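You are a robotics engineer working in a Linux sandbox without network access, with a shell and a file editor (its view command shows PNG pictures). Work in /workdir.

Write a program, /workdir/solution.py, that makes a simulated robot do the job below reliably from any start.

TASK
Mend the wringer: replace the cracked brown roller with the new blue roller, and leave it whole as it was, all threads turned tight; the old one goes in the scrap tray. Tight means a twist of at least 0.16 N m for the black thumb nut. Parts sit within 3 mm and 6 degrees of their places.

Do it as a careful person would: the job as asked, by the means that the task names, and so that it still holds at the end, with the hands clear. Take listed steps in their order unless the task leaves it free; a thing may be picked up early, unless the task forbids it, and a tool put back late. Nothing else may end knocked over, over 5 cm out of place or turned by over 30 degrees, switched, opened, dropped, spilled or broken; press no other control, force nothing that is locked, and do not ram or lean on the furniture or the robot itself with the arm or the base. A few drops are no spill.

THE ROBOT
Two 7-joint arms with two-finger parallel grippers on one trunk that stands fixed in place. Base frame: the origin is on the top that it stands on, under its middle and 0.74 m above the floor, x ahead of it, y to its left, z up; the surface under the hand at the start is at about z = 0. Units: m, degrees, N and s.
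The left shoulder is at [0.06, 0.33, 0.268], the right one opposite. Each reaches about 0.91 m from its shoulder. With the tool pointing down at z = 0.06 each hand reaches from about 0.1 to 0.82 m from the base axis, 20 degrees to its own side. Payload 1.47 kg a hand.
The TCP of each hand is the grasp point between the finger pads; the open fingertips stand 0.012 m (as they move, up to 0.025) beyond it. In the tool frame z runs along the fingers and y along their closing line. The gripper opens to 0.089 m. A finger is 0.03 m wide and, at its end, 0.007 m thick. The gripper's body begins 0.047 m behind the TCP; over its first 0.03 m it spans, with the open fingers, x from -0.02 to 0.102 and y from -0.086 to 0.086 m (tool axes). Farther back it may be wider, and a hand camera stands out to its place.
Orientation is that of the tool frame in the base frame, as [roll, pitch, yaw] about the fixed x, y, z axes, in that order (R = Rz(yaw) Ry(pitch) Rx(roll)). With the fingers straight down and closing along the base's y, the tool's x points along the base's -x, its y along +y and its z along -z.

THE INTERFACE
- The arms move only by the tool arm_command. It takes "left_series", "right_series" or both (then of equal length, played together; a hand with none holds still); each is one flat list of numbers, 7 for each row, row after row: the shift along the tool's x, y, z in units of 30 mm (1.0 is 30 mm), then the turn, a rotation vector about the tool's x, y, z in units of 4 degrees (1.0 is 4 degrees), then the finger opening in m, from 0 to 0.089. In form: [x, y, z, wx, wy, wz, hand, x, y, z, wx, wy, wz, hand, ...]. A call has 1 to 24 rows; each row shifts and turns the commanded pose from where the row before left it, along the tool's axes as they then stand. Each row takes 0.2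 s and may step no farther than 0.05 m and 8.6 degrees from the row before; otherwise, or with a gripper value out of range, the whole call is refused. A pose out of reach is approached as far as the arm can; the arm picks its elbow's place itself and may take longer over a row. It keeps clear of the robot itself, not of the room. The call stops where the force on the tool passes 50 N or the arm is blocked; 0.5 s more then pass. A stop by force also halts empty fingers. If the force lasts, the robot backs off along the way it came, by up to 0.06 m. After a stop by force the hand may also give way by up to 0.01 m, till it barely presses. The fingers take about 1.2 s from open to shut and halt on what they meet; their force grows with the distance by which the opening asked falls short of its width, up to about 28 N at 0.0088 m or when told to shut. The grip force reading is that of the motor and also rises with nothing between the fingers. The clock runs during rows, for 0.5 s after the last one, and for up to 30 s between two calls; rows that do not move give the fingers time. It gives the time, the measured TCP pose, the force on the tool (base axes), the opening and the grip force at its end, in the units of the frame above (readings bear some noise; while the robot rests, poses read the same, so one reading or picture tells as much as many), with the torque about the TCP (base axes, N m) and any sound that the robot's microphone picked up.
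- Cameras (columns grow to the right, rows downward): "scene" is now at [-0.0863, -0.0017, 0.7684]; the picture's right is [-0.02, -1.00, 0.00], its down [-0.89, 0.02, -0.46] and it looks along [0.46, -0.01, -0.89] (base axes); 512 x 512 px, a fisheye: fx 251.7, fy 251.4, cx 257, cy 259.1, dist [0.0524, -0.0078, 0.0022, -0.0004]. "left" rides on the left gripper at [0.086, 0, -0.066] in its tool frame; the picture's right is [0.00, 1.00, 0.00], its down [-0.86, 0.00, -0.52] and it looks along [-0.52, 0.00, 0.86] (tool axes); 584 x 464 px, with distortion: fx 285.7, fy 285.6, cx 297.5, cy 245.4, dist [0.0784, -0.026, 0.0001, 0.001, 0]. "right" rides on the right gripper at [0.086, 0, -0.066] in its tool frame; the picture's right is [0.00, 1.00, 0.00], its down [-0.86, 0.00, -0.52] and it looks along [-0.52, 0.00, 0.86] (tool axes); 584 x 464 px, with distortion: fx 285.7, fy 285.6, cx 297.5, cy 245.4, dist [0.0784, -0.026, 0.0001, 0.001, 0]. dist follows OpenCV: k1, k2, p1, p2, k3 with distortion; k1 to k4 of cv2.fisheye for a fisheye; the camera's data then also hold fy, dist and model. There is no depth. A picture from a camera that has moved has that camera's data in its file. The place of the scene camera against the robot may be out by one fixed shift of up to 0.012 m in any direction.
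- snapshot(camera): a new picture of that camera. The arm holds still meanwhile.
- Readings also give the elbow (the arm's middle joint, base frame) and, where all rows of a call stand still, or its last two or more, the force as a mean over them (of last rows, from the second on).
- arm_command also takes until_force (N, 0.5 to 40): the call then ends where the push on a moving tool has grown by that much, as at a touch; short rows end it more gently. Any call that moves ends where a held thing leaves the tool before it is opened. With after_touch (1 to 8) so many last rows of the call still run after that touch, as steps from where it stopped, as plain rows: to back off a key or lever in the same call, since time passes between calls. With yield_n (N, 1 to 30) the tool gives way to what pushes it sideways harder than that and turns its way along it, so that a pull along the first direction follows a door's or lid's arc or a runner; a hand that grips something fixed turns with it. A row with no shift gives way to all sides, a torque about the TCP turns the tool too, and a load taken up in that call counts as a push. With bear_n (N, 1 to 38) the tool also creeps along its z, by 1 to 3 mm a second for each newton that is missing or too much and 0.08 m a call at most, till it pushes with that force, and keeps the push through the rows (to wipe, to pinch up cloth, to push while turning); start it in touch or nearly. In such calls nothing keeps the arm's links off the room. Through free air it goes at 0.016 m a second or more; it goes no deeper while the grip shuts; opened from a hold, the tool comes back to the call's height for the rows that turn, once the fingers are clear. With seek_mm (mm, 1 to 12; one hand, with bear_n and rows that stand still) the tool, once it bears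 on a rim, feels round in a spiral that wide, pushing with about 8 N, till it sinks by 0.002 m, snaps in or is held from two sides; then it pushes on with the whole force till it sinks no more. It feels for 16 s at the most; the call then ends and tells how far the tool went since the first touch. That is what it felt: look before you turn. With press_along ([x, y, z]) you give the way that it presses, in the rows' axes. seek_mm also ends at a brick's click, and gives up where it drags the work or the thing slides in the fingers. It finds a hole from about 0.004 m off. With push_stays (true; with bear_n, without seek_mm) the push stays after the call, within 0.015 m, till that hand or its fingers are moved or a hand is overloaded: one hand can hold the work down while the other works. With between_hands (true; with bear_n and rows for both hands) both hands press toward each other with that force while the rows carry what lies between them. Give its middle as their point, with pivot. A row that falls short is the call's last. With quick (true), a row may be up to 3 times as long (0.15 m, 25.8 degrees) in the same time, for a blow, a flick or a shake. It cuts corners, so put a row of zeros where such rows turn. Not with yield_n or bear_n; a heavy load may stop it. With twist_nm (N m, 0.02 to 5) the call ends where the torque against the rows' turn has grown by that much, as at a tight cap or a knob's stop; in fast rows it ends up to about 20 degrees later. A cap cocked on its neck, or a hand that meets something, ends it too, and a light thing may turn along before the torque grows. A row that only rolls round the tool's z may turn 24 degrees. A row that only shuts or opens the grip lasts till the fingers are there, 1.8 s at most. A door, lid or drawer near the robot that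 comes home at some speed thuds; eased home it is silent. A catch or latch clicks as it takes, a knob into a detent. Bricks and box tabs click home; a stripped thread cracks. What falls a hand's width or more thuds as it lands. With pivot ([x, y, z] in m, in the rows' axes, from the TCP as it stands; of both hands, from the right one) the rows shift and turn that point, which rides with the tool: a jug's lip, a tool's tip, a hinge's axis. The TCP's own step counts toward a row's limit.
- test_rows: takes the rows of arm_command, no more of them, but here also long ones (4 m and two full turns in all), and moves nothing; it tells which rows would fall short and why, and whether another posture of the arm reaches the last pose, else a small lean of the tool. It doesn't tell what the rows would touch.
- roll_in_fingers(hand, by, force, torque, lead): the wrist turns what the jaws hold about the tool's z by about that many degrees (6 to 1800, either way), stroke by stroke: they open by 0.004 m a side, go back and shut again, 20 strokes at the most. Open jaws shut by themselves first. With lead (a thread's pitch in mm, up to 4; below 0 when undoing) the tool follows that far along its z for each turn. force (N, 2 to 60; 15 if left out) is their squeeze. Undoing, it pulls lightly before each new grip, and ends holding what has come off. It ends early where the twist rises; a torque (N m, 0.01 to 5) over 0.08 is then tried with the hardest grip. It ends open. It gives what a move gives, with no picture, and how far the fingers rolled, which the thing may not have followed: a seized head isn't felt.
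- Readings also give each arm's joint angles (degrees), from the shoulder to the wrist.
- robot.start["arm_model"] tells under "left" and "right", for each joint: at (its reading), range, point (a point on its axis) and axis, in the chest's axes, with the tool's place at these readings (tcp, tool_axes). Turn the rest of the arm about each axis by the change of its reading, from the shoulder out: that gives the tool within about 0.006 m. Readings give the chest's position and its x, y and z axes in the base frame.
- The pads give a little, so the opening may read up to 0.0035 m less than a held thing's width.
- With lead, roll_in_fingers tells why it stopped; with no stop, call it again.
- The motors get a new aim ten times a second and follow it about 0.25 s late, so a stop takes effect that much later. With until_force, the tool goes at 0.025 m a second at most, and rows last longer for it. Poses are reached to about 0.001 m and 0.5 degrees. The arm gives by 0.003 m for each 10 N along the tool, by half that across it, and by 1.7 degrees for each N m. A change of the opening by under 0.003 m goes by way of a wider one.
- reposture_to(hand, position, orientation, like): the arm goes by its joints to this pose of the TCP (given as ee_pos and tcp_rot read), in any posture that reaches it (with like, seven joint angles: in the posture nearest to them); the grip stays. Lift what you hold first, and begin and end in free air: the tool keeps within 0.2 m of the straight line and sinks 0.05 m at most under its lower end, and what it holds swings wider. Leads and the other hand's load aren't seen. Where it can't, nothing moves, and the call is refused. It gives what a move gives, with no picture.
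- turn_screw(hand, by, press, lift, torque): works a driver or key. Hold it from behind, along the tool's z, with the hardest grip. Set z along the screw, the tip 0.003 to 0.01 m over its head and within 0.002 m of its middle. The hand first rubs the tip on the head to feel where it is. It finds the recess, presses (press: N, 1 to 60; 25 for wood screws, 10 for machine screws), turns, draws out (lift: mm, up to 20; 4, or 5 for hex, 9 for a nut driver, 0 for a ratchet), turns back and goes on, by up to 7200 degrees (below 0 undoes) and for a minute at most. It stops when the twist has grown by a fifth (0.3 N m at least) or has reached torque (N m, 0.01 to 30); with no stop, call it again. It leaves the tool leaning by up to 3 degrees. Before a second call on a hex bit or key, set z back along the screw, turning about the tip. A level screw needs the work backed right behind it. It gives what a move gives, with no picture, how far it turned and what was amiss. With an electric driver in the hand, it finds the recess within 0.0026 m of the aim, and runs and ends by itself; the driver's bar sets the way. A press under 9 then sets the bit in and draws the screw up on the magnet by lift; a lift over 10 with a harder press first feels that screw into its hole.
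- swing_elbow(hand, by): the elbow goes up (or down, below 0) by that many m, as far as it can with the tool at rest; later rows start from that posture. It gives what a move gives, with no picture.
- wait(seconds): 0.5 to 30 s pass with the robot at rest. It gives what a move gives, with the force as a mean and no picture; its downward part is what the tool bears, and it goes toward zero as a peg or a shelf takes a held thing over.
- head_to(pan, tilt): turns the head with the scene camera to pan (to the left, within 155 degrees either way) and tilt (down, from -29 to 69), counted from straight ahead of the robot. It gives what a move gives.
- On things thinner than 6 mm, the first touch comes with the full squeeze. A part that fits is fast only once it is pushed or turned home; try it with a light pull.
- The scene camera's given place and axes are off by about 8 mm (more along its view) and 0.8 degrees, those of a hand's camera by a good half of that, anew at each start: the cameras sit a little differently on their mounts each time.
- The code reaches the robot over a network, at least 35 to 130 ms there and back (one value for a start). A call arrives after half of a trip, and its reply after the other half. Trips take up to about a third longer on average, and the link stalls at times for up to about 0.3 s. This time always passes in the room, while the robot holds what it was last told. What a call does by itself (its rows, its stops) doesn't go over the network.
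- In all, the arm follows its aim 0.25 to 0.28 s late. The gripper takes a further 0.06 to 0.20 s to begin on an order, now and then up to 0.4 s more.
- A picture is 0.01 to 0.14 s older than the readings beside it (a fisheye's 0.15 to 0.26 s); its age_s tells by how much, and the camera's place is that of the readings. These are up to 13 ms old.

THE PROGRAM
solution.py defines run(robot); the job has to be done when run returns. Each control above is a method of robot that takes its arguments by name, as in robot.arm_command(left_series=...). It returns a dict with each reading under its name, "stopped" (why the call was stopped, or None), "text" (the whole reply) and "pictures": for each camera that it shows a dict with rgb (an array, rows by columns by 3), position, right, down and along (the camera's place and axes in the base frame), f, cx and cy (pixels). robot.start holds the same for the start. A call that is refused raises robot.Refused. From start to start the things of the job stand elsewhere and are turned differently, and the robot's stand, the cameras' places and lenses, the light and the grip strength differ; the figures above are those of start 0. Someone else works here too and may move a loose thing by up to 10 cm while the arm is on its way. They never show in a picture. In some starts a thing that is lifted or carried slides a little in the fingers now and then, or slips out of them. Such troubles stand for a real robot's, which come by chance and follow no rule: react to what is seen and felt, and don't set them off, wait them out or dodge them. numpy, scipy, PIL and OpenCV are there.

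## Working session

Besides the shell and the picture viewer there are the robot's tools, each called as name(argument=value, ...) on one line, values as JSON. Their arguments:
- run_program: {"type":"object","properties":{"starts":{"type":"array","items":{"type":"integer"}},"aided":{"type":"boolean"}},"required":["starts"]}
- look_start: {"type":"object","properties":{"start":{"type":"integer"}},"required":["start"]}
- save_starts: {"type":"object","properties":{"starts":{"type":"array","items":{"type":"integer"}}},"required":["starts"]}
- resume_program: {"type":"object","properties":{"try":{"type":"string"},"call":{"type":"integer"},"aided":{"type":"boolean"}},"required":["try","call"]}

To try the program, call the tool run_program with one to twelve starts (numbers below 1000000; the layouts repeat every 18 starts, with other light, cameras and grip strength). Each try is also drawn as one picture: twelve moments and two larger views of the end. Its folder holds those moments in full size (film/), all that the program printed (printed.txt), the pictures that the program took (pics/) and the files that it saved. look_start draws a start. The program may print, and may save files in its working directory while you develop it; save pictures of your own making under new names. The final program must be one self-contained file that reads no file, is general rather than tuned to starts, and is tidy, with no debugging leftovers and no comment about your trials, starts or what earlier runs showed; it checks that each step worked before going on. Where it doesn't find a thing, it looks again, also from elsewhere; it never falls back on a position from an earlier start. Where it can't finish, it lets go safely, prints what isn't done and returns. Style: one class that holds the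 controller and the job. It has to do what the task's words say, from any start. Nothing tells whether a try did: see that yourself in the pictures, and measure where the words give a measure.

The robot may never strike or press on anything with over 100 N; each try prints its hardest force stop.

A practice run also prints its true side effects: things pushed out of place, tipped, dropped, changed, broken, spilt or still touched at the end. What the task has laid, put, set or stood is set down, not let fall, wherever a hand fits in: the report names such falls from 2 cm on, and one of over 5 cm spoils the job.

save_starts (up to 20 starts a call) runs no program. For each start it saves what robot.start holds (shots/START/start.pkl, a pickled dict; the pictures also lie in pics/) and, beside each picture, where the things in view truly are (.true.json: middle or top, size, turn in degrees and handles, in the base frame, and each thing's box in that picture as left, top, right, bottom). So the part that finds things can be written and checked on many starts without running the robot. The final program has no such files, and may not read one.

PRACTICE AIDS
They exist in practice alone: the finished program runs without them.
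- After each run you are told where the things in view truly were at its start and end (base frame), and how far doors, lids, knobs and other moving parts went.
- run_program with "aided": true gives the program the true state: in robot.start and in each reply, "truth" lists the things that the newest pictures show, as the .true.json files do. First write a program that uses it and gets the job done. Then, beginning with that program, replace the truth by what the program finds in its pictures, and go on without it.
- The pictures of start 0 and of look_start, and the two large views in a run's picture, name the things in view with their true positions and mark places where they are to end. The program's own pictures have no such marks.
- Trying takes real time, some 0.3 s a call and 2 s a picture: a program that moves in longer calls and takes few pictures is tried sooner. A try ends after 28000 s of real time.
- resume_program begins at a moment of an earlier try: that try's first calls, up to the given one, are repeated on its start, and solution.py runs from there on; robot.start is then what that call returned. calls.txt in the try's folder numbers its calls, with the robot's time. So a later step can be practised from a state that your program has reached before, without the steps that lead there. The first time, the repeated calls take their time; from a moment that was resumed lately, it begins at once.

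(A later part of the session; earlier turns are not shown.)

run_program(starts=[30,23,50,52,37,38,39,40,41,43,47,48], aided=true)

```text
start 30: the program ran to its end; ended at 1324 s after 675 calls; force stops 0; side effects: none; picture: runs/019_start30/film.png
truly, at the start (base frame, m): white geared roller middle [0.194, 0.32, 0.062], turned -90.0 degrees; blue roller middle [0.058, 0.624, 0.02], turned 88.0 degrees; pressure bar middle [0.194, 0.32, 0.176], turned -90.0 degrees; bronze bearing middle [0.195, 0.425, 0.129], turned -90.0 degrees; pressure spring middle [0.195, 0.425, 0.151], turned -90.0 degrees; black thumb nut middle [0.195, 0.47, 0.195], turned -90.0 degrees; black thumb nut middle [0.195, 0.17, 0.195], turned -90.0 degrees; cracked brown roller middle [0.194, 0.32, 0.102], turned -90.0 degrees; wringer scrap top [0.265, -0.03, 0.004], turned -90.0 degrees; scrap tray middle [0.265, -0.03, 0.015], turned -90.0 degrees
truly, at the end (base frame, m): white geared roller middle [0.194, 0.32, 0.062], turned -90.0 degrees; blue roller middle [0.195, 0.32, 0.102], turned -90.0 degrees; pressure bar middle [0.195, 0.319, 0.176], turned -90.0 degrees; bronze bearing middle [0.195, 0.214, 0.129], turned -90.0 degrees; pressure spring middle [0.196, 0.215, 0.151], turned -90.0 degrees; black thumb nut middle [0.195, 0.47, 0.195], turned 30.0 degrees; black thumb nut middle [0.195, 0.17, 0.195], turned 43.0 degrees; cracked brown roller middle [0.264, -0.031, 0.024], turned 180.0 degrees; wringer scrap top [0.265, -0.03, 0.004], turned -90.0 degrees; leaflet middle [0.481, 0.358, 0.133], turned -72.0 degrees
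done 1324.0

start 23: the program ran to its end; ended at 1325 s after 622 calls; force stops 0; side effects: none; picture: runs/019_start23/film.png
truly, at the start (base frame, m): white geared roller middle [0.294, 0.02, 0.062], turned -90.0 degrees; blue roller middle [0.12, 0.221, 0.02], turned -4.0 degrees; pressure bar middle [0.294, 0.02, 0.176], turned -90.0 degrees; bronze bearing middle [0.295, 0.125, 0.129], turned -90.0 degrees; black thumb nut middle [0.295, 0.17, 0.195], turned -90.0 degrees; black thumb nut middle [0.295, -0.13, 0.195], turned -90.0 degrees; cracked brown roller middle [0.294, 0.02, 0.102], turned -90.0 degrees; wringer scrap top [0.365, -0.33, 0.004], turned -90.0 degrees; leaflet middle [0.569, -0.018, 0.133], turned -97.0 degrees; scrap tray middle [0.365, -0.33, 0.015], turned -90.0 degrees
truly, at the end (base frame, m): white geared roller middle [0.295, 0.02, 0.062], turned -90.0 degrees; blue roller middle [0.295, 0.021, 0.102], turned 90.0 degrees; pressure bar middle [0.295, 0.02, 0.176], turned -90.0 degrees; bronze bearing middle [0.295, -0.085, 0.129], turned -90.0 degrees; black thumb nut middle [0.295, 0.17, 0.195], turned 24.0 degrees; black thumb nut middle [0.295, -0.13, 0.195], turned -14.0 degrees; cracked brown roller middle [0.365, -0.326, 0.024], turned 180.0 degrees; wringer scrap top [0.365, -0.33, 0.004], turned -90.0 degrees
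done 1324.5

start 50: the program ran to its end; ended at 1555 s after 967 calls; force stops 0; side effects: none; picture: runs/019_start50/film.png
truly, at the start (base frame, m): white geared roller middle [0.195, 0.32, 0.062], turned -90.0 degrees; blue roller middle [-0.002, 0.724, 0.02], turned 39.0 degrees; pressure bar middle [0.194, 0.32, 0.176], turned -90.0 degrees; bronze bearing middle [0.195, 0.425, 0.129], turned -90.0 degrees; pressure spring middle [0.195, 0.425, 0.151], turned -90.0 degrees; black thumb nut middle [0.195, 0.47, 0.195], turned -90.0 degrees; black thumb nut middle [0.195, 0.17, 0.195], turned -90.0 degrees; cracked brown roller middle [0.195, 0.32, 0.102], turned -90.0 degrees; wringer scrap top [0.265, -0.03, 0.004], turned -90.0 degrees; scrap tray middle [0.265, -0.03, 0.015], turned -90.0 degrees
truly, at the end (base frame, m): white geared roller middle [0.195, 0.32, 0.062], turned -90.0 degrees; blue roller middle [0.195, 0.319, 0.102], turned -90.0 degrees; pressure bar middle [0.194, 0.32, 0.176], turned -90.0 degrees; bronze bearing middle [0.196, 0.214, 0.129], turned -90.0 degrees; pressure spring middle [0.196, 0.214, 0.151], turned -89.0 degrees; black thumb nut middle [0.195, 0.47, 0.195], turned 20.0 degrees; black thumb nut middle [0.195, 0.17, 0.195], turned 133.0 degrees; cracked brown roller middle [0.265, -0.032, 0.024], turned -179.0 degrees; wringer scrap top [0.265, -0.03, 0.004], turned -90.0 degrees
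done 1555.0

start 52: the program ran to its end; ended at 1372 s after 664 calls; force stops 0; side effects: none; picture: runs/019_start52/film.png
truly, at the start (base frame, m): white geared roller middle [0.294, 0.02, 0.062], turned -90.0 degrees; blue roller middle [0.194, 0.216, 0.02], turned 73.0 degrees; pressure bar middle [0.294, 0.02, 0.176], turned -90.0 degrees; black thumb nut middle [0.295, 0.17, 0.195], turned -90.0 degrees; black thumb nut middle [0.295, -0.13, 0.195], turned -90.0 degrees; cracked brown roller middle [0.294, 0.02, 0.102], turned -90.0 degrees; wringer scrap top [0.365, -0.33, 0.004], turned -90.0 degrees; leaflet middle [0.586, 0.088, 0.133], turned -98.0 degrees
truly, at the end (base frame, m): white geared roller middle [0.294, 0.02, 0.062], turned -90.0 degrees; blue roller middle [0.296, 0.021, 0.102], turned 90.0 degrees; pressure bar middle [0.295, 0.021, 0.176], turned -90.0 degrees; bronze bearing middle [0.295, -0.085, 0.129], turned -90.0 degrees; black thumb nut middle [0.295, 0.17, 0.195], turned 99.0 degrees; black thumb nut middle [0.295, -0.13, 0.195], turned 159.0 degrees; cracked brown roller middle [0.365, -0.33, 0.024], turned -180.0 degrees; wringer scrap top [0.365, -0.33, 0.004], turned -90.0 degrees
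done 1372.0

start 37: the program ran to its end; ended at 1303 s after 687 calls; force stops 0; side effects: none; picture: runs/019_start37/film.png
truly, at the start (base frame, m): white geared roller middle [0.194, 0.32, 0.062], turned -90.0 degrees; blue roller middle [0.057, 0.507, 0.02], turned -67.0 degrees; pressure bar middle [0.194, 0.32, 0.176], turned -90.0 degrees; bronze bearing middle [0.195, 0.425, 0.129], turned -90.0 degrees; pressure spring middle [0.195, 0.425, 0.151], turned -90.0 degrees; black thumb nut middle [0.195, 0.47, 0.195], turned -90.0 degrees; black thumb nut middle [0.195, 0.17, 0.195], turned -90.0 degrees; cracked brown roller middle [0.194, 0.32, 0.102], turned -90.0 degrees; wringer scrap top [0.265, -0.03, 0.004], turned -90.0 degrees; scrap tray middle [0.265, -0.03, 0.015], turned -90.0 degrees
truly, at the end (base frame, m): white geared roller middle [0.195, 0.32, 0.062], turned -90.0 degrees; blue roller middle [0.195, 0.321, 0.102], turned -90.0 degrees; pressure bar middle [0.195, 0.32, 0.176], turned -90.0 degrees; bronze bearing middle [0.195, 0.214, 0.129], turned -90.0 degrees; pressure spring middle [0.196, 0.215, 0.151], turned -89.0 degrees; black thumb nut middle [0.195, 0.47, 0.195], turned 12.0 degrees; black thumb nut middle [0.195, 0.17, 0.195], turned 41.0 degrees; cracked brown roller middle [0.264, -0.032, 0.024], turned -179.0 degrees; wringer scrap top [0.265, -0.03, 0.004], turned -90.0 degrees; leaflet middle [0.486, 0.383, 0.133], turned -69.0 degrees
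done 1303.3

start 38: the program ran to its end; ended at 1274 s after 634 calls; force stops 0; side effects: none; picture: runs/019_start38/film.png
truly, at the start (base frame, m): white geared roller middle [0.294, 0.32, 0.062], turned -90.0 degrees; blue roller middle [0.077, 0.508, 0.02], turned 122.0 degrees; pressure bar middle [0.294, 0.32, 0.176], turned -90.0 degrees; bronze bearing middle [0.295, 0.425, 0.129], turned -90.0 degrees; bronze bearing middle [0.295, 0.215, 0.129], turned -90.0 degrees; black thumb nut middle [0.295, 0.47, 0.195], turned -90.0 degrees; black thumb nut middle [0.295, 0.17, 0.195], turned -90.0 degrees; cracked brown roller middle [0.294, 0.32, 0.102], turned -90.0 degrees; wringer scrap top [0.365, -0.03, 0.004], turned -90.0 degrees
truly, at the end (base frame, m): white geared roller middle [0.295, 0.32, 0.062], turned -90.0 degrees; blue roller middle [0.294, 0.32, 0.102], turned -90.0 degrees; pressure bar middle [0.295, 0.321, 0.176], turned -90.0 degrees; bronze bearing middle [0.295, 0.426, 0.129], turned -90.0 degrees; bronze bearing middle [0.295, 0.215, 0.129], turned -90.0 degrees; pressure spring middle [0.296, 0.215, 0.151], turned -90.0 degrees; black thumb nut middle [0.295, 0.47, 0.195], turned 28.0 degrees; black thumb nut middle [0.295, 0.17, 0.195], turned 54.0 degrees; cracked brown roller middle [0.366, -0.029, 0.024], turned 180.0 degrees; wringer scrap top [0.365, -0.03, 0.004], turned -90.0 degrees
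done 1274.1

start 39: the program ran to its end; ended at 1270 s after 611 calls; force stops 0; side effects: none; picture: runs/019_start39/film.png
truly, at the start (base frame, m): white geared roller middle [0.294, -0.03, 0.062], turned -90.0 degrees; blue roller middle [0.248, 0.195, 0.02], turned 175.0 degrees; pressure bar middle [0.294, -0.03, 0.176], turned -90.0 degrees; black thumb nut middle [0.295, 0.12, 0.195], turned -90.0 degrees; black thumb nut middle [0.295, -0.18, 0.195], turned -90.0 degrees; cracked brown roller middle [0.294, -0.03, 0.102], turned -90.0 degrees; wringer scrap top [0.365, -0.38, 0.004], turned -90.0 degrees
truly, at the end (base frame, m): white geared roller middle [0.295, -0.03, 0.062], turned -90.0 degrees; blue roller middle [0.295, -0.03, 0.102], turned -90.0 degrees; pressure bar middle [0.296, -0.029, 0.176], turned -90.0 degrees; bronze bearing middle [0.295, -0.135, 0.129], turned -90.0 degrees; black thumb nut middle [0.295, 0.12, 0.195], turned 11.0 degrees; black thumb nut middle [0.295, -0.18, 0.195], turned 24.0 degrees; cracked brown roller middle [0.365, -0.381, 0.024], turned 0.0 degrees; wringer scrap top [0.365, -0.38, 0.004], turned -90.0 degrees; scrap tray middle [0.365, -0.38, 0.015], turned -90.0 degrees
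done 1269.5

start 40: the program ran to its end; ended at 1257 s after 607 calls; force stops 0; side effects: none; picture: runs/019_start40/film.png
truly, at the start (base frame, m): white geared roller middle [0.244, 0.02, 0.062], turned -90.0 degrees; blue roller middle [0.257, 0.21, 0.02], turned -179.0 degrees; pressure bar middle [0.244, 0.02, 0.176], turned -90.0 degrees; black thumb nut middle [0.245, 0.17, 0.195], turned -90.0 degrees; black thumb nut middle [0.245, -0.13, 0.195], turned -90.0 degrees; cracked brown roller middle [0.244, 0.02, 0.102], turned -90.0 degrees; wringer scrap top [0.315, -0.33, 0.004], turned -90.0 degrees
truly, at the end (base frame, m): white geared roller middle [0.245, 0.02, 0.062], turned -90.0 degrees; blue roller middle [0.245, 0.02, 0.102], turned -90.0 degrees; pressure bar middle [0.245, 0.021, 0.176], turned -90.0 degrees; black thumb nut middle [0.245, 0.17, 0.195], turned 53.0 degrees; black thumb nut middle [0.245, -0.13, 0.195], turned -4.0 degrees; cracked brown roller middle [0.314, -0.331, 0.024], turned 180.0 degrees; wringer scrap top [0.315, -0.33, 0.004], turned -90.0 degrees
done 1257.2

start 41: the program ran to its end; ended at 1440 s after 687 calls; force stops 0; side effects: none; picture: runs/019_start41/film.png
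truly, at the start (base frame, m): white geared roller middle [0.294, 0.02, 0.062], turned -90.0 degrees; blue roller middle [0.12, 0.221, 0.02], turned -4.0 degrees; pressure bar middle [0.294, 0.02, 0.176], turned -90.0 degrees; bronze bearing middle [0.295, 0.125, 0.129], turned -90.0 degrees; black thumb nut middle [0.295, 0.17, 0.195], turned -90.0 degrees; black thumb nut middle [0.295, -0.13, 0.195], turned -90.0 degrees; cracked brown roller middle [0.294, 0.02, 0.102], turned -90.0 degrees; wringer scrap top [0.365, -0.33, 0.004], turned -90.0 degrees; leaflet middle [0.569, -0.018, 0.133], turned -97.0 degrees
truly, at the end (base frame, m): white geared roller middle [0.295, 0.02, 0.062], turned -90.0 degrees; blue roller middle [0.294, 0.02, 0.102], turned 90.0 degrees; pressure bar middle [0.295, 0.019, 0.176], turned -90.0 degrees; bronze bearing middle [0.295, -0.085, 0.129], turned -90.0 degrees; black thumb nut middle [0.295, 0.17, 0.195], turned 31.0 degrees; black thumb nut middle [0.295, -0.13, 0.195], turned -21.0 degrees; cracked brown roller middle [0.363, -0.328, 0.024], turned 179.0 degrees; wringer scrap top [0.365, -0.33, 0.004], turned -90.0 degrees
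done 1439.8

start 43: the program ran to its end; ended at 1252 s after 591 calls; force stops 0; side effects: none; picture: runs/019_start43/film.png
truly, at the start (base frame, m): white geared roller middle [0.244, 0.07, 0.062], turned -90.0 degrees; blue roller middle [0.426, 0.204, 0.02], turned -72.0 degrees; pressure bar middle [0.244, 0.07, 0.176], turned -90.0 degrees; black thumb nut middle [0.245, 0.22, 0.195], turned -90.0 degrees; black thumb nut middle [0.245, -0.08, 0.195], turned -90.0 degrees; cracked brown roller middle [0.244, 0.07, 0.102], turned -90.0 degrees; wringer scrap top [0.315, -0.28, 0.004], turned -90.0 degrees; scrap tray middle [0.315, -0.28, 0.015], turned -90.0 degrees; leaflet middle [0.634, 0.012, 0.133], turned -97.0 degrees
truly, at the end (base frame, m): white geared roller middle [0.244, 0.07, 0.062], turned -90.0 degrees; blue roller middle [0.245, 0.07, 0.102], turned -90.0 degrees; pressure bar middle [0.245, 0.07, 0.176], turned -90.0 degrees; black thumb nut middle [0.245, 0.22, 0.195], turned 46.0 degrees; black thumb nut middle [0.245, -0.08, 0.195], turned 10.0 degrees; cracked brown roller middle [0.316, -0.278, 0.024], turned -180.0 degrees; wringer scrap top [0.315, -0.28, 0.004], turned -90.0 degrees
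done 1251.5

start 47: the program ran to its end; ended at 1245 s after 578 calls; force stops 0; side effects: none; picture: runs/019_start47/film.png
truly, at the start (base frame, m): white geared roller middle [0.294, 0.22, 0.062], turned -90.0 degrees; blue roller middle [0.206, 0.481, 0.02], turned 136.0 degrees; pressure bar middle [0.294, 0.22, 0.176], turned -90.0 degrees; black thumb nut middle [0.295, 0.37, 0.195], turned -90.0 degrees; black thumb nut middle [0.295, 0.07, 0.195], turned -90.0 degrees; cracked brown roller middle [0.294, 0.22, 0.102], turned -90.0 degrees; wringer scrap top [0.365, -0.13, 0.004], turned -90.0 degrees
truly, at the end (base frame, m): white geared roller middle [0.294, 0.22, 0.062], turned -90.0 degrees; blue roller middle [0.295, 0.219, 0.102], turned 90.0 degrees; pressure bar middle [0.295, 0.219, 0.176], turned -90.0 degrees; bronze bearing middle [0.295, 0.325, 0.129], turned -90.0 degrees; bronze bearing middle [0.295, 0.114, 0.129], turned -90.0 degrees; pressure spring middle [0.296, 0.115, 0.151], turned -89.0 degrees; black thumb nut middle [0.295, 0.37, 0.195], turned 24.0 degrees; black thumb nut middle [0.295, 0.07, 0.195], turned -37.0 degrees; cracked brown roller middle [0.364, -0.129, 0.024], turned 0.0 degrees; wringer scrap top [0.365, -0.13, 0.004], turned -90.0 degrees
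done 1244.6

start 48: the program ran to its end; ended at 1109 s after 674 calls; force stops 0; side effects: none; picture: runs/019_start48/film.png
truly, at the start (base frame, m): white geared roller middle [0.194, 0.32, 0.062], turned -90.0 degrees; blue roller middle [0.058, 0.624, 0.02], turned 88.0 degrees; pressure bar middle [0.194, 0.32, 0.176], turned -90.0 degrees; bronze bearing middle [0.195, 0.425, 0.129], turned -90.0 degrees; pressure spring middle [0.195, 0.425, 0.151], turned -90.0 degrees; black thumb nut middle [0.195, 0.47, 0.195], turned -90.0 degrees; black thumb nut middle [0.195, 0.17, 0.195], turned -90.0 degrees; cracked brown roller middle [0.194, 0.32, 0.102], turned -90.0 degrees; wringer scrap top [0.265, -0.03, 0.004], turned -90.0 degrees
truly, at the end (base frame, m): white geared roller middle [0.195, 0.32, 0.062], turned -90.0 degrees; blue roller middle [0.196, 0.32, 0.102], turned -90.0 degrees; pressure bar middle [0.101, 0.856, 0.01], turned 2.0 degrees; bronze bearing middle [0.194, 0.425, 0.129], turned -90.0 degrees; pressure spring middle [0.193, 0.426, 0.151], turned -90.0 degrees; bronze bearing middle [0.194, 0.214, 0.129], turned -90.0 degrees; pressure spring middle [0.195, 0.215, 0.151], turned -91.0 degrees; black thumb nut middle [-0.011, 0.615, 0.009], turned 7.0 degrees; black thumb nut middle [0.331, 0.171, 0.009], turned 62.0 degrees; cracked brown roller middle [0.263, -0.03, 0.024], turned 180.0 degrees; wringer scrap top [0.265, -0.03, 0.004], turned -90.0 degrees; leaflet middle [0.481, 0.358, 0.133], turned -72.0 degrees
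Stopped, as no hand can move the bar. Not done: put in the bar, screw on the near nut, screw on the far nut, check the old roller
done 1108.7
```

```bash
cd /workdir; grep -nE "^#.*bar|^  test" runs/019_start48/log.txt | cut -c1-210 | awk '/recognise bar/{f=1} f || /plan bar/' | head -14; for d in runs/019_*; do echo "$d: $(grep -E '^# (DROPPED|missed|search)' $d/log.txt | cut -c3-70 | head -6 | tr '\n' ';') caught $(grep -c '^# caught' $d/log.txt) blocked $(grep -c blocked $d/log.txt) refused $(grep -c REFUSED $d/log.txt)"; done
```

```text
262:# plan bar left True ([195.0, 307.7, 197.2], 90.0) [-0.    0.5  -0.87] ([162.3, 830.0, 31.2], -180.0) [-0.5  -0.   -0.87]
556:# recognise bar ([150.1, 830.1, 0.0], 0.0) [('bar', ([150.0, 829.4, 0.0], 0.2), (0.86), (0.81))]
557:  test reachable<plan left hand would fall short: row 22, 23 (row 22: the arm would meet the robot's body; short by 0.021 m and 0.0 degrees; no clear posture reaches the la
558:  test reachable<plan every row is in reach
559:  test reachable<plan left hand would fall short: row 23 (row 23: the arm would meet the robot's body; short by 0.05 m and 0.0 degrees; no clear posture reaches the last po
560:  test reachable<plan every row is in reach
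561:  test reachable<plan left hand would fall short: row 23 (row 23: the arm would meet the robot's body; short by 0.049 m and 0.0 degrees; no clear posture reaches the last p
562:  test reachable<plan every row is in reach
563:  test reachable<plan left hand would fall short: row 22, 23 (row 22: the arm would meet the robot's body; short by 0.007 m and 2.0 degrees; no clear posture reaches the la
564:  test reachable<plan every row is in reach
565:  test reachable<plan left hand would fall short: row 22, 23 (row 22: the arm would meet the robot's body; short by 0.004 m and 1.0 degrees; no clear posture reaches the la
566:  test reachable<plan every row is in reach
567:  test reachable<plan left hand would fall short: row 23 (row 23: the arm would meet the robot's body; short by 0.051 m and 0.0 degrees; no clear posture reaches the last p
568:  test reachable<plan every row is in reach
runs/019_start23:  caught 0 blocked 0 refused 0
runs/019_start30:  caught 0 blocked 0 refused 0
runs/019_start37:  caught 0 blocked 0 refused 0
runs/019_start38:  caught 0 blocked 0 refused 0
runs/019_start39:  caught 0 blocked 0 refused 0
runs/019_start40:  caught 0 blocked 0 refused 0
runs/019_start41: DROPPED near bearing ([408.7, 142.7, 94.6], -96.4); caught 0 blocked 0 refused 0
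runs/019_start43:  caught 0 blocked 0 refused 0
runs/019_start47:  caught 1 blocked 0 refused 0
runs/019_start48: DROPPED near nut ([-49.5, 609.9, 48.8], 136.3);missed bar stopped in row 11 (left hand): the force on the tool chan; caught 0 blocked 0 refused 0
runs/019_start50: DROPPED far nut ([300.8, 164.6, 157.7], 28.4);DROPPED new roller ([117.7, 741.5, 69.3], 54.4); caught 1 blocked 0 refused 0
runs/019_start52:  caught 2 blocked 0 refused 0
```

```bash
cd /workdir && ls runs | tail -15 && wc -l dev/p*.py && grep -n -E "^#" runs/019_start48/log.txt | sed -n 1,200p | cut -c1-220 | tail -90
```

```text
018_start51
018_start52
018_start53
019_start23
019_start30
019_start37
019_start38
019_start39
019_start40
019_start41
019_start43
019_start47
019_start48
019_start50
019_start52
  105 dev/p1.py
  232 dev/p1b.py
  158 dev/p2.py
  180 dev/p3.py
  273 dev/p4.py
  540 dev/p5.py
 1488 total
27:# found wringer ([200.0, 324.0, 0.0], 90.0) 0.8
28:# found tray ([272.0, -30.0, 0.0], 177.0) 0.82
29:# found new roller ([50.0, 630.0, 0.0], 90.0) 0.86
40:# rod guess far nut ([196.1, 169.7, 186.2], -90.0)
52:# rod far nut ([195.9, 170.4, 186.2], -90.0) 0.95
64:# rod guess near nut ([195.9, 470.4, 186.3], -90.0)
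76:# rod near nut ([195.8, 470.4, 185.9], -90.0) 0.89
77:# wringer ([195.8, 320.4, 0.0], -90.0) 0.2999519303769172
129:# recentre ([-0.9, -0.3, 0.0], 0.0) ([195.0, 320.1, 0.0], -90.0)
134:# set down far nut -0.9 True
181:# recentre ([0.0, -0.1, 0.0], 0.0) ([195.0, 320.0, 0.0], -90.0)
185:# DROPPED near nut ([-49.5, 609.9, 48.8], 136.3)
212:# match near nut ([-11.5, 614.0, 0.0], 0.0) 1.11
213:# recognise near nut ([-11.5, 614.0, 0.0], 0.0) [('nut', ([-10.5, 614.8, 0.0], 136.3), (0.95), (0.87)), ('upturned nut', ([-10.3, 614.9, 0.0], 136.3), (0.35), (0.8))]
225:# match new roller ([57.2, 625.6, 0.0], 90.0) 0.92
226:# recognise new roller ([57.2, 625.6, 0.0], 90.0) [('new roller', ([58.2, 624.1, 0.0], 87.4), (0.95), (0.88))]
262:# plan bar left True ([195.0, 307.7, 197.2], 90.0) [-0.    0.5  -0.87] ([162.3, 830.0, 31.2], -180.0) [-0.5  -0.   -0.87]
276:# set down bar 0.3 True
283:# plan far bearing left True ([206.7, 215.0, 141.7], -180.0) [-0.53 -0.   -0.85] ([361.7, 90.0, 33.7], -180.0) [-0.53 -0.   -0.85]
297:# set down far bearing 0.6 True
304:# plan near bearing left True ([206.6, 425.0, 141.7], -180.0) [-0.53 -0.   -0.85] ([350.0, 238.3, 33.7], 90.0) [-0.    0.53 -0.85]
315:# set down near bearing 2.7 True
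331:# match tray ([251.2, -30.4, 0.0], 177.0) 0.73
332:# recognise tray ([251.2, -30.4, 0.0], 177.0) [('tray', ([263.5, -29.6, 0.0], 179.7), (0.73), (0.97))]
335:# plan old roller left True ([202.0, 320.0, 116.4], 90.0) [-0.44 -0.   -0.9 ] ([263.5, -29.6, 40.0], -0.3) [-0. -0. -1.]
349:# set down old roller -0.0 True
365:# match tray ([251.5, -33.6, 0.0], 0.0) 0.49
366:# recognise tray ([251.5, -33.6, 0.0], 0.0) [('tray', ([263.8, -29.6, 0.0], 179.8), (0.73), (0.79))]
367:# recognise old roller ([263.5, -28.7, 4.0], 179.7) [('old roller', ([263.9, -30.5, 4.0], 179.6), (0.98), (0.83))]
368:# in tray [[-0.118, 0.001, 0.004], [0.118, 0.001, 0.004]]
382:# match new roller ([58.2, 624.1, 0.0], 87.0) 0.93
383:# recognise new roller ([58.2, 624.1, 0.0], 87.0) [('new roller', ([58.6, 624.1, 0.0], 87.4), (0.95), (0.91))]
391:# plan new roller left True ([58.6, 624.1, 36.0], 87.4) [ 0. -0. -1.] ([202.0, 320.0, 116.4], -90.0) [-0.44 -0.   -0.9 ]
397:# confirm new roller ([58.4, 623.9, 0.0], 87.3) 0.85 0.2 0.1
413:# fit in new roller [0. 0.] -0.2 [0.2 0.4]
427:# confirm new roller ([195.1, 320.5, 82.0], -89.9) 0.66 0.6 0.1
442:# match near bearing ([350.6, 249.8, 0.0], 0.0) 1.44
443:# recognise near bearing ([350.6, 249.8, 0.0], 0.0) [('bearing', ([350.7, 250.0, 0.0], -0.9), (0.85), (0.76)), ('edgewise bearing', ([351.1, 251.0, 0.0], -88.6), (0.51), (0.58))]
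445:# plan near bearing left True ([350.5, 238.4, 33.7], 89.1) [ 0.01  0.53 -0.85] ([206.6, 425.0, 141.7], -180.0) [-0.53 -0.   -0.85]
449:# confirm near bearing ([350.3, 248.3, 0.0], -1.6) 0.89 1.7 0.7
461:# askew near bearing 0
468:# fit in near bearing [0. 0.] 1.3 [-0.1  0.1]
484:# confirm near bearing ([194.2, 425.2, 108.0], 89.6) 0.71 0.8 0.4
485:# steel near bearing 0.71
498:# match far bearing ([348.9, 90.6, 0.0], 0.0) 1.41
499:# recognise far bearing ([348.9, 90.6, 0.0], 0.0) [('bearing', ([348.7, 90.4, 0.0], 88.4), (0.88), (0.86)), ('edgewise bearing', ([347.9, 90.6, 0.0], 4.7), (0.47), (0.61))]
501:# plan far bearing left True ([360.4, 90.1, 33.7], 178.4) [-0.53  0.01 -0.85] ([206.7, 215.0, 141.7], -180.0) [-0.53 -0.   -0.85]
507:# confirm far bearing ([350.3, 89.9, 0.0], 85.8) 0.94 1.7 2.6
519:# askew far bearing 0
525:# fit in far bearing [0. 0.] -0.4 [-0.1 -0.4]
540:# confirm far bearing ([194.6, 214.8, 108.0], 91.3) 0.64 0.5 1.3
541:# steel far bearing 0.77
555:# match bar ([150.1, 830.1, 0.0], 0.0) 0.95
556:# recognise bar ([150.1, 830.1, 0.0], 0.0) [('bar', ([150.0, 829.4, 0.0], 0.2), (0.86), (0.81))]
596:# plan bar left True ([162.3, 829.4, 31.2], -179.8) [-0.5  -0.   -0.87] ([195.0, 307.7, 197.2], 90.0) [-0.    0.5  -0.87]
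600:# confirm bar ([150.0, 829.8, 0.0], 0.2) 0.9 0.4 0.0
602:# missed bar stopped in row 11 (left hand): the force on the tool changed by as much as was asked; the commanded pose now lies on the row's line, as far along as the tool got 0.0527
618:# match bar ([98.0, 853.4, 0.0], 3.0) 0.85
635:# match bar ([102.0, 853.4, 0.0], 3.0) 0.85
636:# recognise bar ([102.0, 853.4, 0.0], 3.0) [('bar', ([100.7, 856.0, 0.0], 2.4), (0.85), (0.89))]
779:# Traceback (most recent call last):
```

```bash
cd /workdir && cat dev/p4.py
```

```text
    # ---- the room

    def pillars(self):
        return np.array([*map(self.shoulder, HANDS), (0.0, 0.0)])

    def pillar_distance(self, points):
        return np.linalg.norm(points[..., None, :2] - self.pillars(), axis=-1).min(-1)

    def pillar_gap(self, points):
        """Clearance of points from the robot's columns, which carry wider parts above."""
        return (self.pillar_distance(points) - np.where(points[:, 2] > 0.17, 0.1, 0.06)).min()

    def chart(self, views):
        """Maps the heights of what stays: bare table, low things, the tall white leaflet and what lies beyond."""
        floor = grid(MAP_CORNER, MAP_CELL, MAP_SHAPE, 0.0)
        bare = self.votes(views, 'table', floor)[0] > 0.5
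        top = largest_hull(cv2.erode(np.uint8(bare), np.ones((7, 7), np.uint8)))
        ground = np.where(bare & top, 0, LOW).astype(np.float32)
        unknown = ~bare & (self.footprints(self.poses, 0.03) == 0) & (self.pillar_distance(floor) > 0.13)
        unknown = cv2.morphologyEx(np.uint8(closed(unknown, 7)), cv2.MORPH_OPEN, np.ones((9, 9), np.uint8)) > 0
        white = np.zeros(MAP_SHAPE, np.uint8)
        for z in np.arange(0.07, 0.26, 0.03):
            shown, table = (self.votes(views, colour, floor + [0, 0, z])[0] for colour in ('white', 'table'))
            white[(shown > 1.5) & (table < 0.5) & unknown & top] = 1
        if white.any():
            leaflet = largest_hull(cv2.dilate(white, np.ones((25, 65), np.uint8), anchor=(40, 12)) & unknown & top)
            depths = [floor[leaflet] @ turn('z', yaw)[:3, 0] for yaw in range(-40, 41)]
            behind = max((depth - depth.min() for depth in depths), key=lambda depth: np.maximum(0.03 - depth, 0).sum())
            ground[leaflet] = np.minimum(LEAFLET_SLOPE * behind + 0.005, TALL)
        ground[~top & (self.pillar_distance(floor) > 0.5)] = WALL
        ground[self.footprints(self.poses, 0.015) > 0] = 0
        self.ground = cv2.morphologyEx(ground, cv2.MORPH_OPEN, np.ones((3, 3), np.uint8))
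        self.table = top & (self.ground <= LOW)

    def footprints(self, names, margin, ground=None):
        heights = np.zeros(MAP_SHAPE, np.float32) if ground is None else ground
        for name in names:
            for solid in self.part(name).solids:
                points = placed(self.poses[name], solid)
                layer = fill_hull(np.zeros_like(heights), (points[:, :2] - MAP_CORNER) / MAP_CELL, points[:, 2].max())
                heights = np.maximum(heights, layer)
        size = 2 * round(margin / MAP_CELL) + 1
        return cv2.dilate(heights, cv2.getStructuringElement(cv2.MORPH_ELLIPSE, (size, size)))

    def heights(self, margin, without=()):
        return self.footprints([name for name in self.poses if name not in without], margin, self.ground)

    def headroom(self, heights, points):
        cells = np.round((points[:, :2] - MAP_CORNER) / MAP_CELL).astype(int)
        columns, rows = np.clip(cells, 0, np.subtract(MAP_SHAPE[::-1], 1)).T
        return (points[:, 2] - heights[rows, columns]).min()

    def on_table(self, pose, margin=0.0):
        """Whether a place is clear of the wringer and the tray."""
        return self.headroom(self.footprints(('wringer', 'tray'), margin), at_height(pose, 0.0)[None, :3, 3]) == 0

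    def set_ground(self, place, height):
        """Corrects the low part of the map round a place."""
        near = np.linalg.norm(grid(MAP_CORNER - place[:2], MAP_CELL, MAP_SHAPE, 0.0), axis=2) < 0.05
        self.ground[near & (self.ground <= LOW)] = height

    def parking(self, name, home=None):
        """Free places on the table for a part as (cost, pose), those handiest to `home` first."""
        home, part = self.poses[name] if home is None else home, self.part(name)
        floor = grid(MAP_CORNER, MAP_CELL, MAP_SHAPE, 0.0)
        room = cv2.distanceTransform(np.uint8(self.heights(0.0, [] if part.loose else [name]) == 0), cv2.DIST_L2, 5) * MAP_CELL
        room = np.minimum(room, self.pillar_distance(floor) - 0.11)
        places = floor[::4, ::4]
        radius = np.linalg.norm(places[..., :2] - self.shoulder(self.hands[0]), axis=2)
        costs = np.linalg.norm(places[..., :2] - home[:2, 3], axis=2) * 4 + np.maximum(abs(radius - 0.42) - 0.12, 0) * 15
        costs += np.maximum(0.32 - np.linalg.norm(places[..., :2] - self.shoulder(self.hands[1]), axis=2), 0) * 15
        length = 0.0 if is_small(name) else np.ptp(np.concatenate(part.solids)[:, 0])
        roomy, spots = 0.14 if part.loose else 0.075, []
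        for swing in range(-180, 180, 30) if part.period else (0,):
            level = turn('z', bearing_of(home[:3, 0]) + swing)
            spine = placed(level, [[x, 0, 0] for x in np.linspace(-length / 2, length / 2, 9)])
            clear = np.min([look_up(room, ((places + point)[..., :2] - MAP_CORNER) / MAP_CELL) for point in spine], 0)
            total = np.where(clear > 0.05, costs + abs(swing) / 240 + np.maximum(roomy - clear, 0) * 20, np.inf)
            while total.min() < 6:
                place = places.reshape(-1, 3)[total.argmin()]
                spots.append((total.min(), shift(*place) @ level))
                total[np.linalg.norm(places - place, axis=2) < 0.035] = np.inf
        return sorted(spots, key=first)[:400]

    # ---- planning

    def route(self, hand, start, end, load=None, without=()):
        """Tool poses from start to end that pass round the shoulder and low over all things, or None.

        `load` holds the points of a carried part in the tool's frame."""
        def polar(pose):
            azimuth, heading = self.azimuth(hand, pose[:3, 3]), self.heading(hand, pose)
            tilt = turn_vector(inv(downward(azimuth + heading)) @ pose)
            return np.array([azimuth, np.linalg.norm(pose[:2, 3] - self.shoulder(hand)), heading, *tilt])

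        def misses_pillars(path):
            gaps = [self.pillar_gap(placed(pose, load)) for pose in (start, end, *path)]
            return min(gaps) > min(0.015, *gaps[:2]) - 0.004

        heights, points = self.heights(0.02, without), gripper_points(self.opening[hand])
        points = points if load is None else np.concatenate([points, load])
        origin, goal = polar(start), polar(end)
        span = np.abs(goal - origin)
        count = int(max(span[0] / 3, span[1] / 0.02, (span[0] + span[2]) / 7, span[3:].max() / 0.1)) + 3
        best, best_cost = None, np.inf
        for bulge, timing in itertools.product((0.0, -0.05, 0.05, 0.1, 0.2), (1.0, 0.5, 2.0)):
            level = []
            for share in np.linspace(0, 1, count + int(abs(bulge) / 0.01)):
                azimuth, radius, heading, *tilt = origin + (goal - origin) * share ** np.array([1, 1, timing, 1, 1, 1])
                radius += bulge * np.sin(np.pi * share)
                level.append(shift(*self.shoulder(hand)) @ turn('z', azimuth) @ shift(radius) @ downward(heading) @ spin(tilt))
            needed = np.array([0.018 - self.headroom(heights, placed(pose, points)) for pose in level])
            needed[[0, -1]] = np.maximum(needed[[0, -1]], [start[2, 3], end[2, 3]])
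            needed[1:-1] = maximum_filter1d(needed[1:-1], 3)
            needed = np.minimum(np.maximum.accumulate(needed), np.maximum.accumulate(needed[::-1])[::-1])
            path = [shift(z=z) @ pose for z, pose in zip(needed, level)]
            cost = needed.max() + 0.3 * needed.mean() + 0.3 * abs(bulge) + 0.01 * (timing != 1)
            if cost < best_cost and (load is None or misses_pillars(path)):
                best, best_cost = path, cost
        return best

    def ways_out(self, hand, name, tool, load, seated):
        """Ways for the tool to lead a part clear of its place: upward, and out of the wringer then sideways."""
        up = shift(z=ENTRY[kind_of(name)] + 0.015 if seated else 0.02) @ tool
        ways = [[up]]
        if seated and kind_of(name) in ('bearing', 'roller'):
            heights, gripper = self.heights(0.01, [name]), gripper_points(self.part(name).opening)
            for side in (0.095, -0.095):
                steps = [shift(*self.poses['wringer'][:3, 1] * side * share) @ up for share in np.linspace(0.4, 1, 7)]
                room = min(self.headroom(heights, placed(step, np.concatenate([gripper, load]))) for step in steps)
                if room > 0.002 and self.pillar_gap(placed(steps[-1], load)) > 0.015 and self.solve(hand, steps[-1]) is not None:
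                    ways.append([up, steps[-1]])
        return ways

    def haul(self, hand, name, pick, put, grasp):
        """Tool poses that carry a part, held at `grasp` in the tool's frame, to just above `put`; or None."""
        load, paths = placed(grasp, lattice(self.part(name).solids)), []
        for out, back in itertools.product(self.ways_out(hand, name, pick, load, name in self.seated),
                                           self.ways_out(hand, name, put, load, in_wringer(put @ grasp))):
            path = self.route(hand, out[-1], back[-1], load, [name])
            if path:
                paths.append([*out, *path, *back[::-1]])
        return min(paths, key=effort, default=None)

    def strain(self, hand, pose, opening, maps):
        """How awkward a tool pose is; infinite where it is out of reach or the hand would touch something.

        `maps` are height maps with growing margins."""
        points = np.concatenate([placed(stage, gripper_points(opening)) for stage in (pose, retreat(pose)[0])])
        tight = [self.headroom(heights, points) < 0.001 for heights in maps]
        joints = None if tight[0] else self.solve(hand, pose)
        if joints is None:
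            return np.inf
        limits = self.arms[hand]['range']
        spare = np.minimum(joints - limits[:, 0], limits[:, 1] - joints)
        missed = sum(np.allclose(pose, miss, atol=[0.3, 0.3, 0.3, 0.01]) for miss in self.misses)
        posture = np.sum(np.maximum(1 - spare / 20, 0) ** 2) + abs(joints[6]) / 600 + abs(joints[4]) / 150
        return 0.7 * sum(tight) ** 2 + missed + posture + max(15 - joints[5], 0) / 30

    def reachable(self, hand, poses):
        rows = self.rows(hand, poses, 4.0, 180.0)
        try:
            reply = self.robot.test_rows(**{hand + '_series': np.ravel(rows).tolist()})
        except self.robot.Refused:
            return False
        return 'every row is in reach' in reply['text']

    def options(self, hand, name, targets):
        """Ways to take a part and set it down, as (cost, tool pose there, tool pose at the target, target)."""
        def rated(pose, tools):
            around = [self.ground] if kind_of(name) == 'bearing' and in_wringer(pose) else maps
            tools = [(cost + self.strain(hand, pose @ tool, part.opening, around), pose @ tool) for cost, tool in tools]
            return sorted((tool for tool in tools if tool[0] < np.inf), key=first)[:3]

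        part, found = self.part(name), []
        maps = [self.heights(margin, [name]) for margin in (0.0, 0.005, 0.01)]
        for taking, setting in [(None, as_held(part, self.held[2]))] if self.held else holds(part):
            picks = [(0.0, self.tool(hand))] if self.held else rated(self.poses[name], taking)
            puts = ((cost, target, rated(target, setting)) for cost, target in targets if picks)
            for cost, target, tools in itertools.islice((put for put in puts if put[2]), 12):
                pairs = [(cost + a + b + abs(self.heading(hand, pick) - self.heading(hand, put)) / 500, pick, put)
                         for a, pick in picks for b, put in tools]
                found += [(total + 0.2 * rank, pick, put, target)
                          for rank, (total, pick, put) in enumerate(sorted(pairs, key=first))]
        return sorted(found, key=first)

    def plan(self, hand, name, targets):
        """The best option for which the robot confirms the whole way, or None. Short, low ways are preferred."""
        def thinned(path, count):
            return [path[i] for i in np.linspace(0, len(path) - 1, count).round().astype(int)]

        barred = set()
        options = (option for option in self.options(hand, name, targets) if option[1].tobytes() not in barred)
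        for _ in range(8):
            ways = []
            for cost, pick, put, target in itertools.islice(options, 20):
                path = self.haul(hand, name, pick, put, inv(pick) @ self.poses[name])
                if path:
                    ways.append((cost + effort(path), path, pick, put, target))
            for _, path, pick, put, target in (way for way in sorted(ways, key=first) if way[2].tobytes() not in barred):
                there = [] if self.held else thinned(self.route(hand, self.tool(hand), pick), 7) + [pick]
                if self.reachable(hand, [*there, *thinned(path, 14), put]):
                    return pick, put, target
                if there and not self.reachable(hand, there):
                    barred.add(pick.tobytes())
        return None

    # ---- moving about

    def rise(self, hand):
        here = self.tool(hand)
        for outward in (0.0, 0.1):
            away = turn('z', self.azimuth(hand, here[:3, 3]))[:3, 0] * outward
            self.move(hand, shift(*away) @ at_height(here, max(here[2, 3], 0.36)), step=0.045)
            if self.tool(hand)[2, 3] > 0.34:
                break

    def glide(self, hand, pose):
        """Takes an empty hand over all things to a pose; True if it strikes something on the way and gives up."""
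        struck = 'force' in (self.move(hand, *self.route(hand, self.tool(hand), pose), pose, step=0.04) or '')
        if struck:
            self.rise(hand)
        return struck

    def relocate(self, hand, pose):
        """Takes an empty hand up, over to above the pose by its joints, and down to it."""
        self.rise(hand)
        if self.swing(hand, at_height(pose, max(pose[2, 3], 0.36))):
            self.move(hand, pose, step=0.04)
        else:
            self.swing(hand, self.around_shoulder(hand, self.azimuth(hand, pose[:3, 3]), 0.35, 0.38, 0))
            self.glide(hand, pose)

    def travel(self, hand, pose):
        """Takes an empty hand to a pose that is open from above, with the arm in its usual posture."""
        usual = self.solve(hand, self.tool(hand))
        if usual is not None and np.abs(usual - self.joints(hand)).max() < 25 and self.glide(hand, pose):
            return False
        if gap(self.tool(hand), pose)[0] > 0.006 or gap(self.tool(hand), pose)[1] > 2:
            self.relocate(hand, pose)
        return gap(self.tool(hand), pose)[0] < 0.006

    def stow(self, hand):
        if gap(self.tool(hand), self.lookout(hand))[0] > 0.02:
            self.relocate(hand, self.lookout(hand))

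    def vantage(self, hand, point, height, heading=0.0, lean=0.0):
        """A free pose for the open hand over a point."""
        radius = np.clip(np.linalg.norm(point[:2] - self.shoulder(hand)), 0.2 if heading else 0.27, 0.55)
        pose = self.around_shoulder(hand, self.azimuth(hand, point), radius, 0.0, 0)
        pose = pose @ turn('z', -heading) @ turn('y', min(max(radius - 0.27, 0) * 150, lean))
        needed = 0.03 - self.headroom(self.heights(0.02), placed(pose, gripper_points(OPEN)))
        return shift(z=max(needed, point[2] + height)) @ pose

    def hover(self, hand, point, height):
        """Puts the other hand away and brings this one, open, over a point."""
        self.stow(HANDS[1 - HANDS.index(hand)])
        self.opening[hand] = OPEN
        self.travel(hand, self.vantage(hand, point, height))

    def round_about(self, pose, height, lean=0.0):
        """Pictures of a place from three sides."""
        hand, views = self.nearest_hand(pose), []
        self.hover(hand, pose[:3, 3], height)
        for heading in (-120, 120, 0):
            self.glide(hand, self.vantage(hand, pose[:3, 3], height, heading, lean))
            views.append(self.look(hand))
        return views

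    def nearest_hand(self, pose):
        near = np.linalg.norm(pose[:2, 3] - self.shoulder(self.hands[0])) < 0.6
        return self.hands[0] if near else min(HANDS, key=lambda hand: np.linalg.norm(pose[:2, 3] - self.shoulder(hand)))
```

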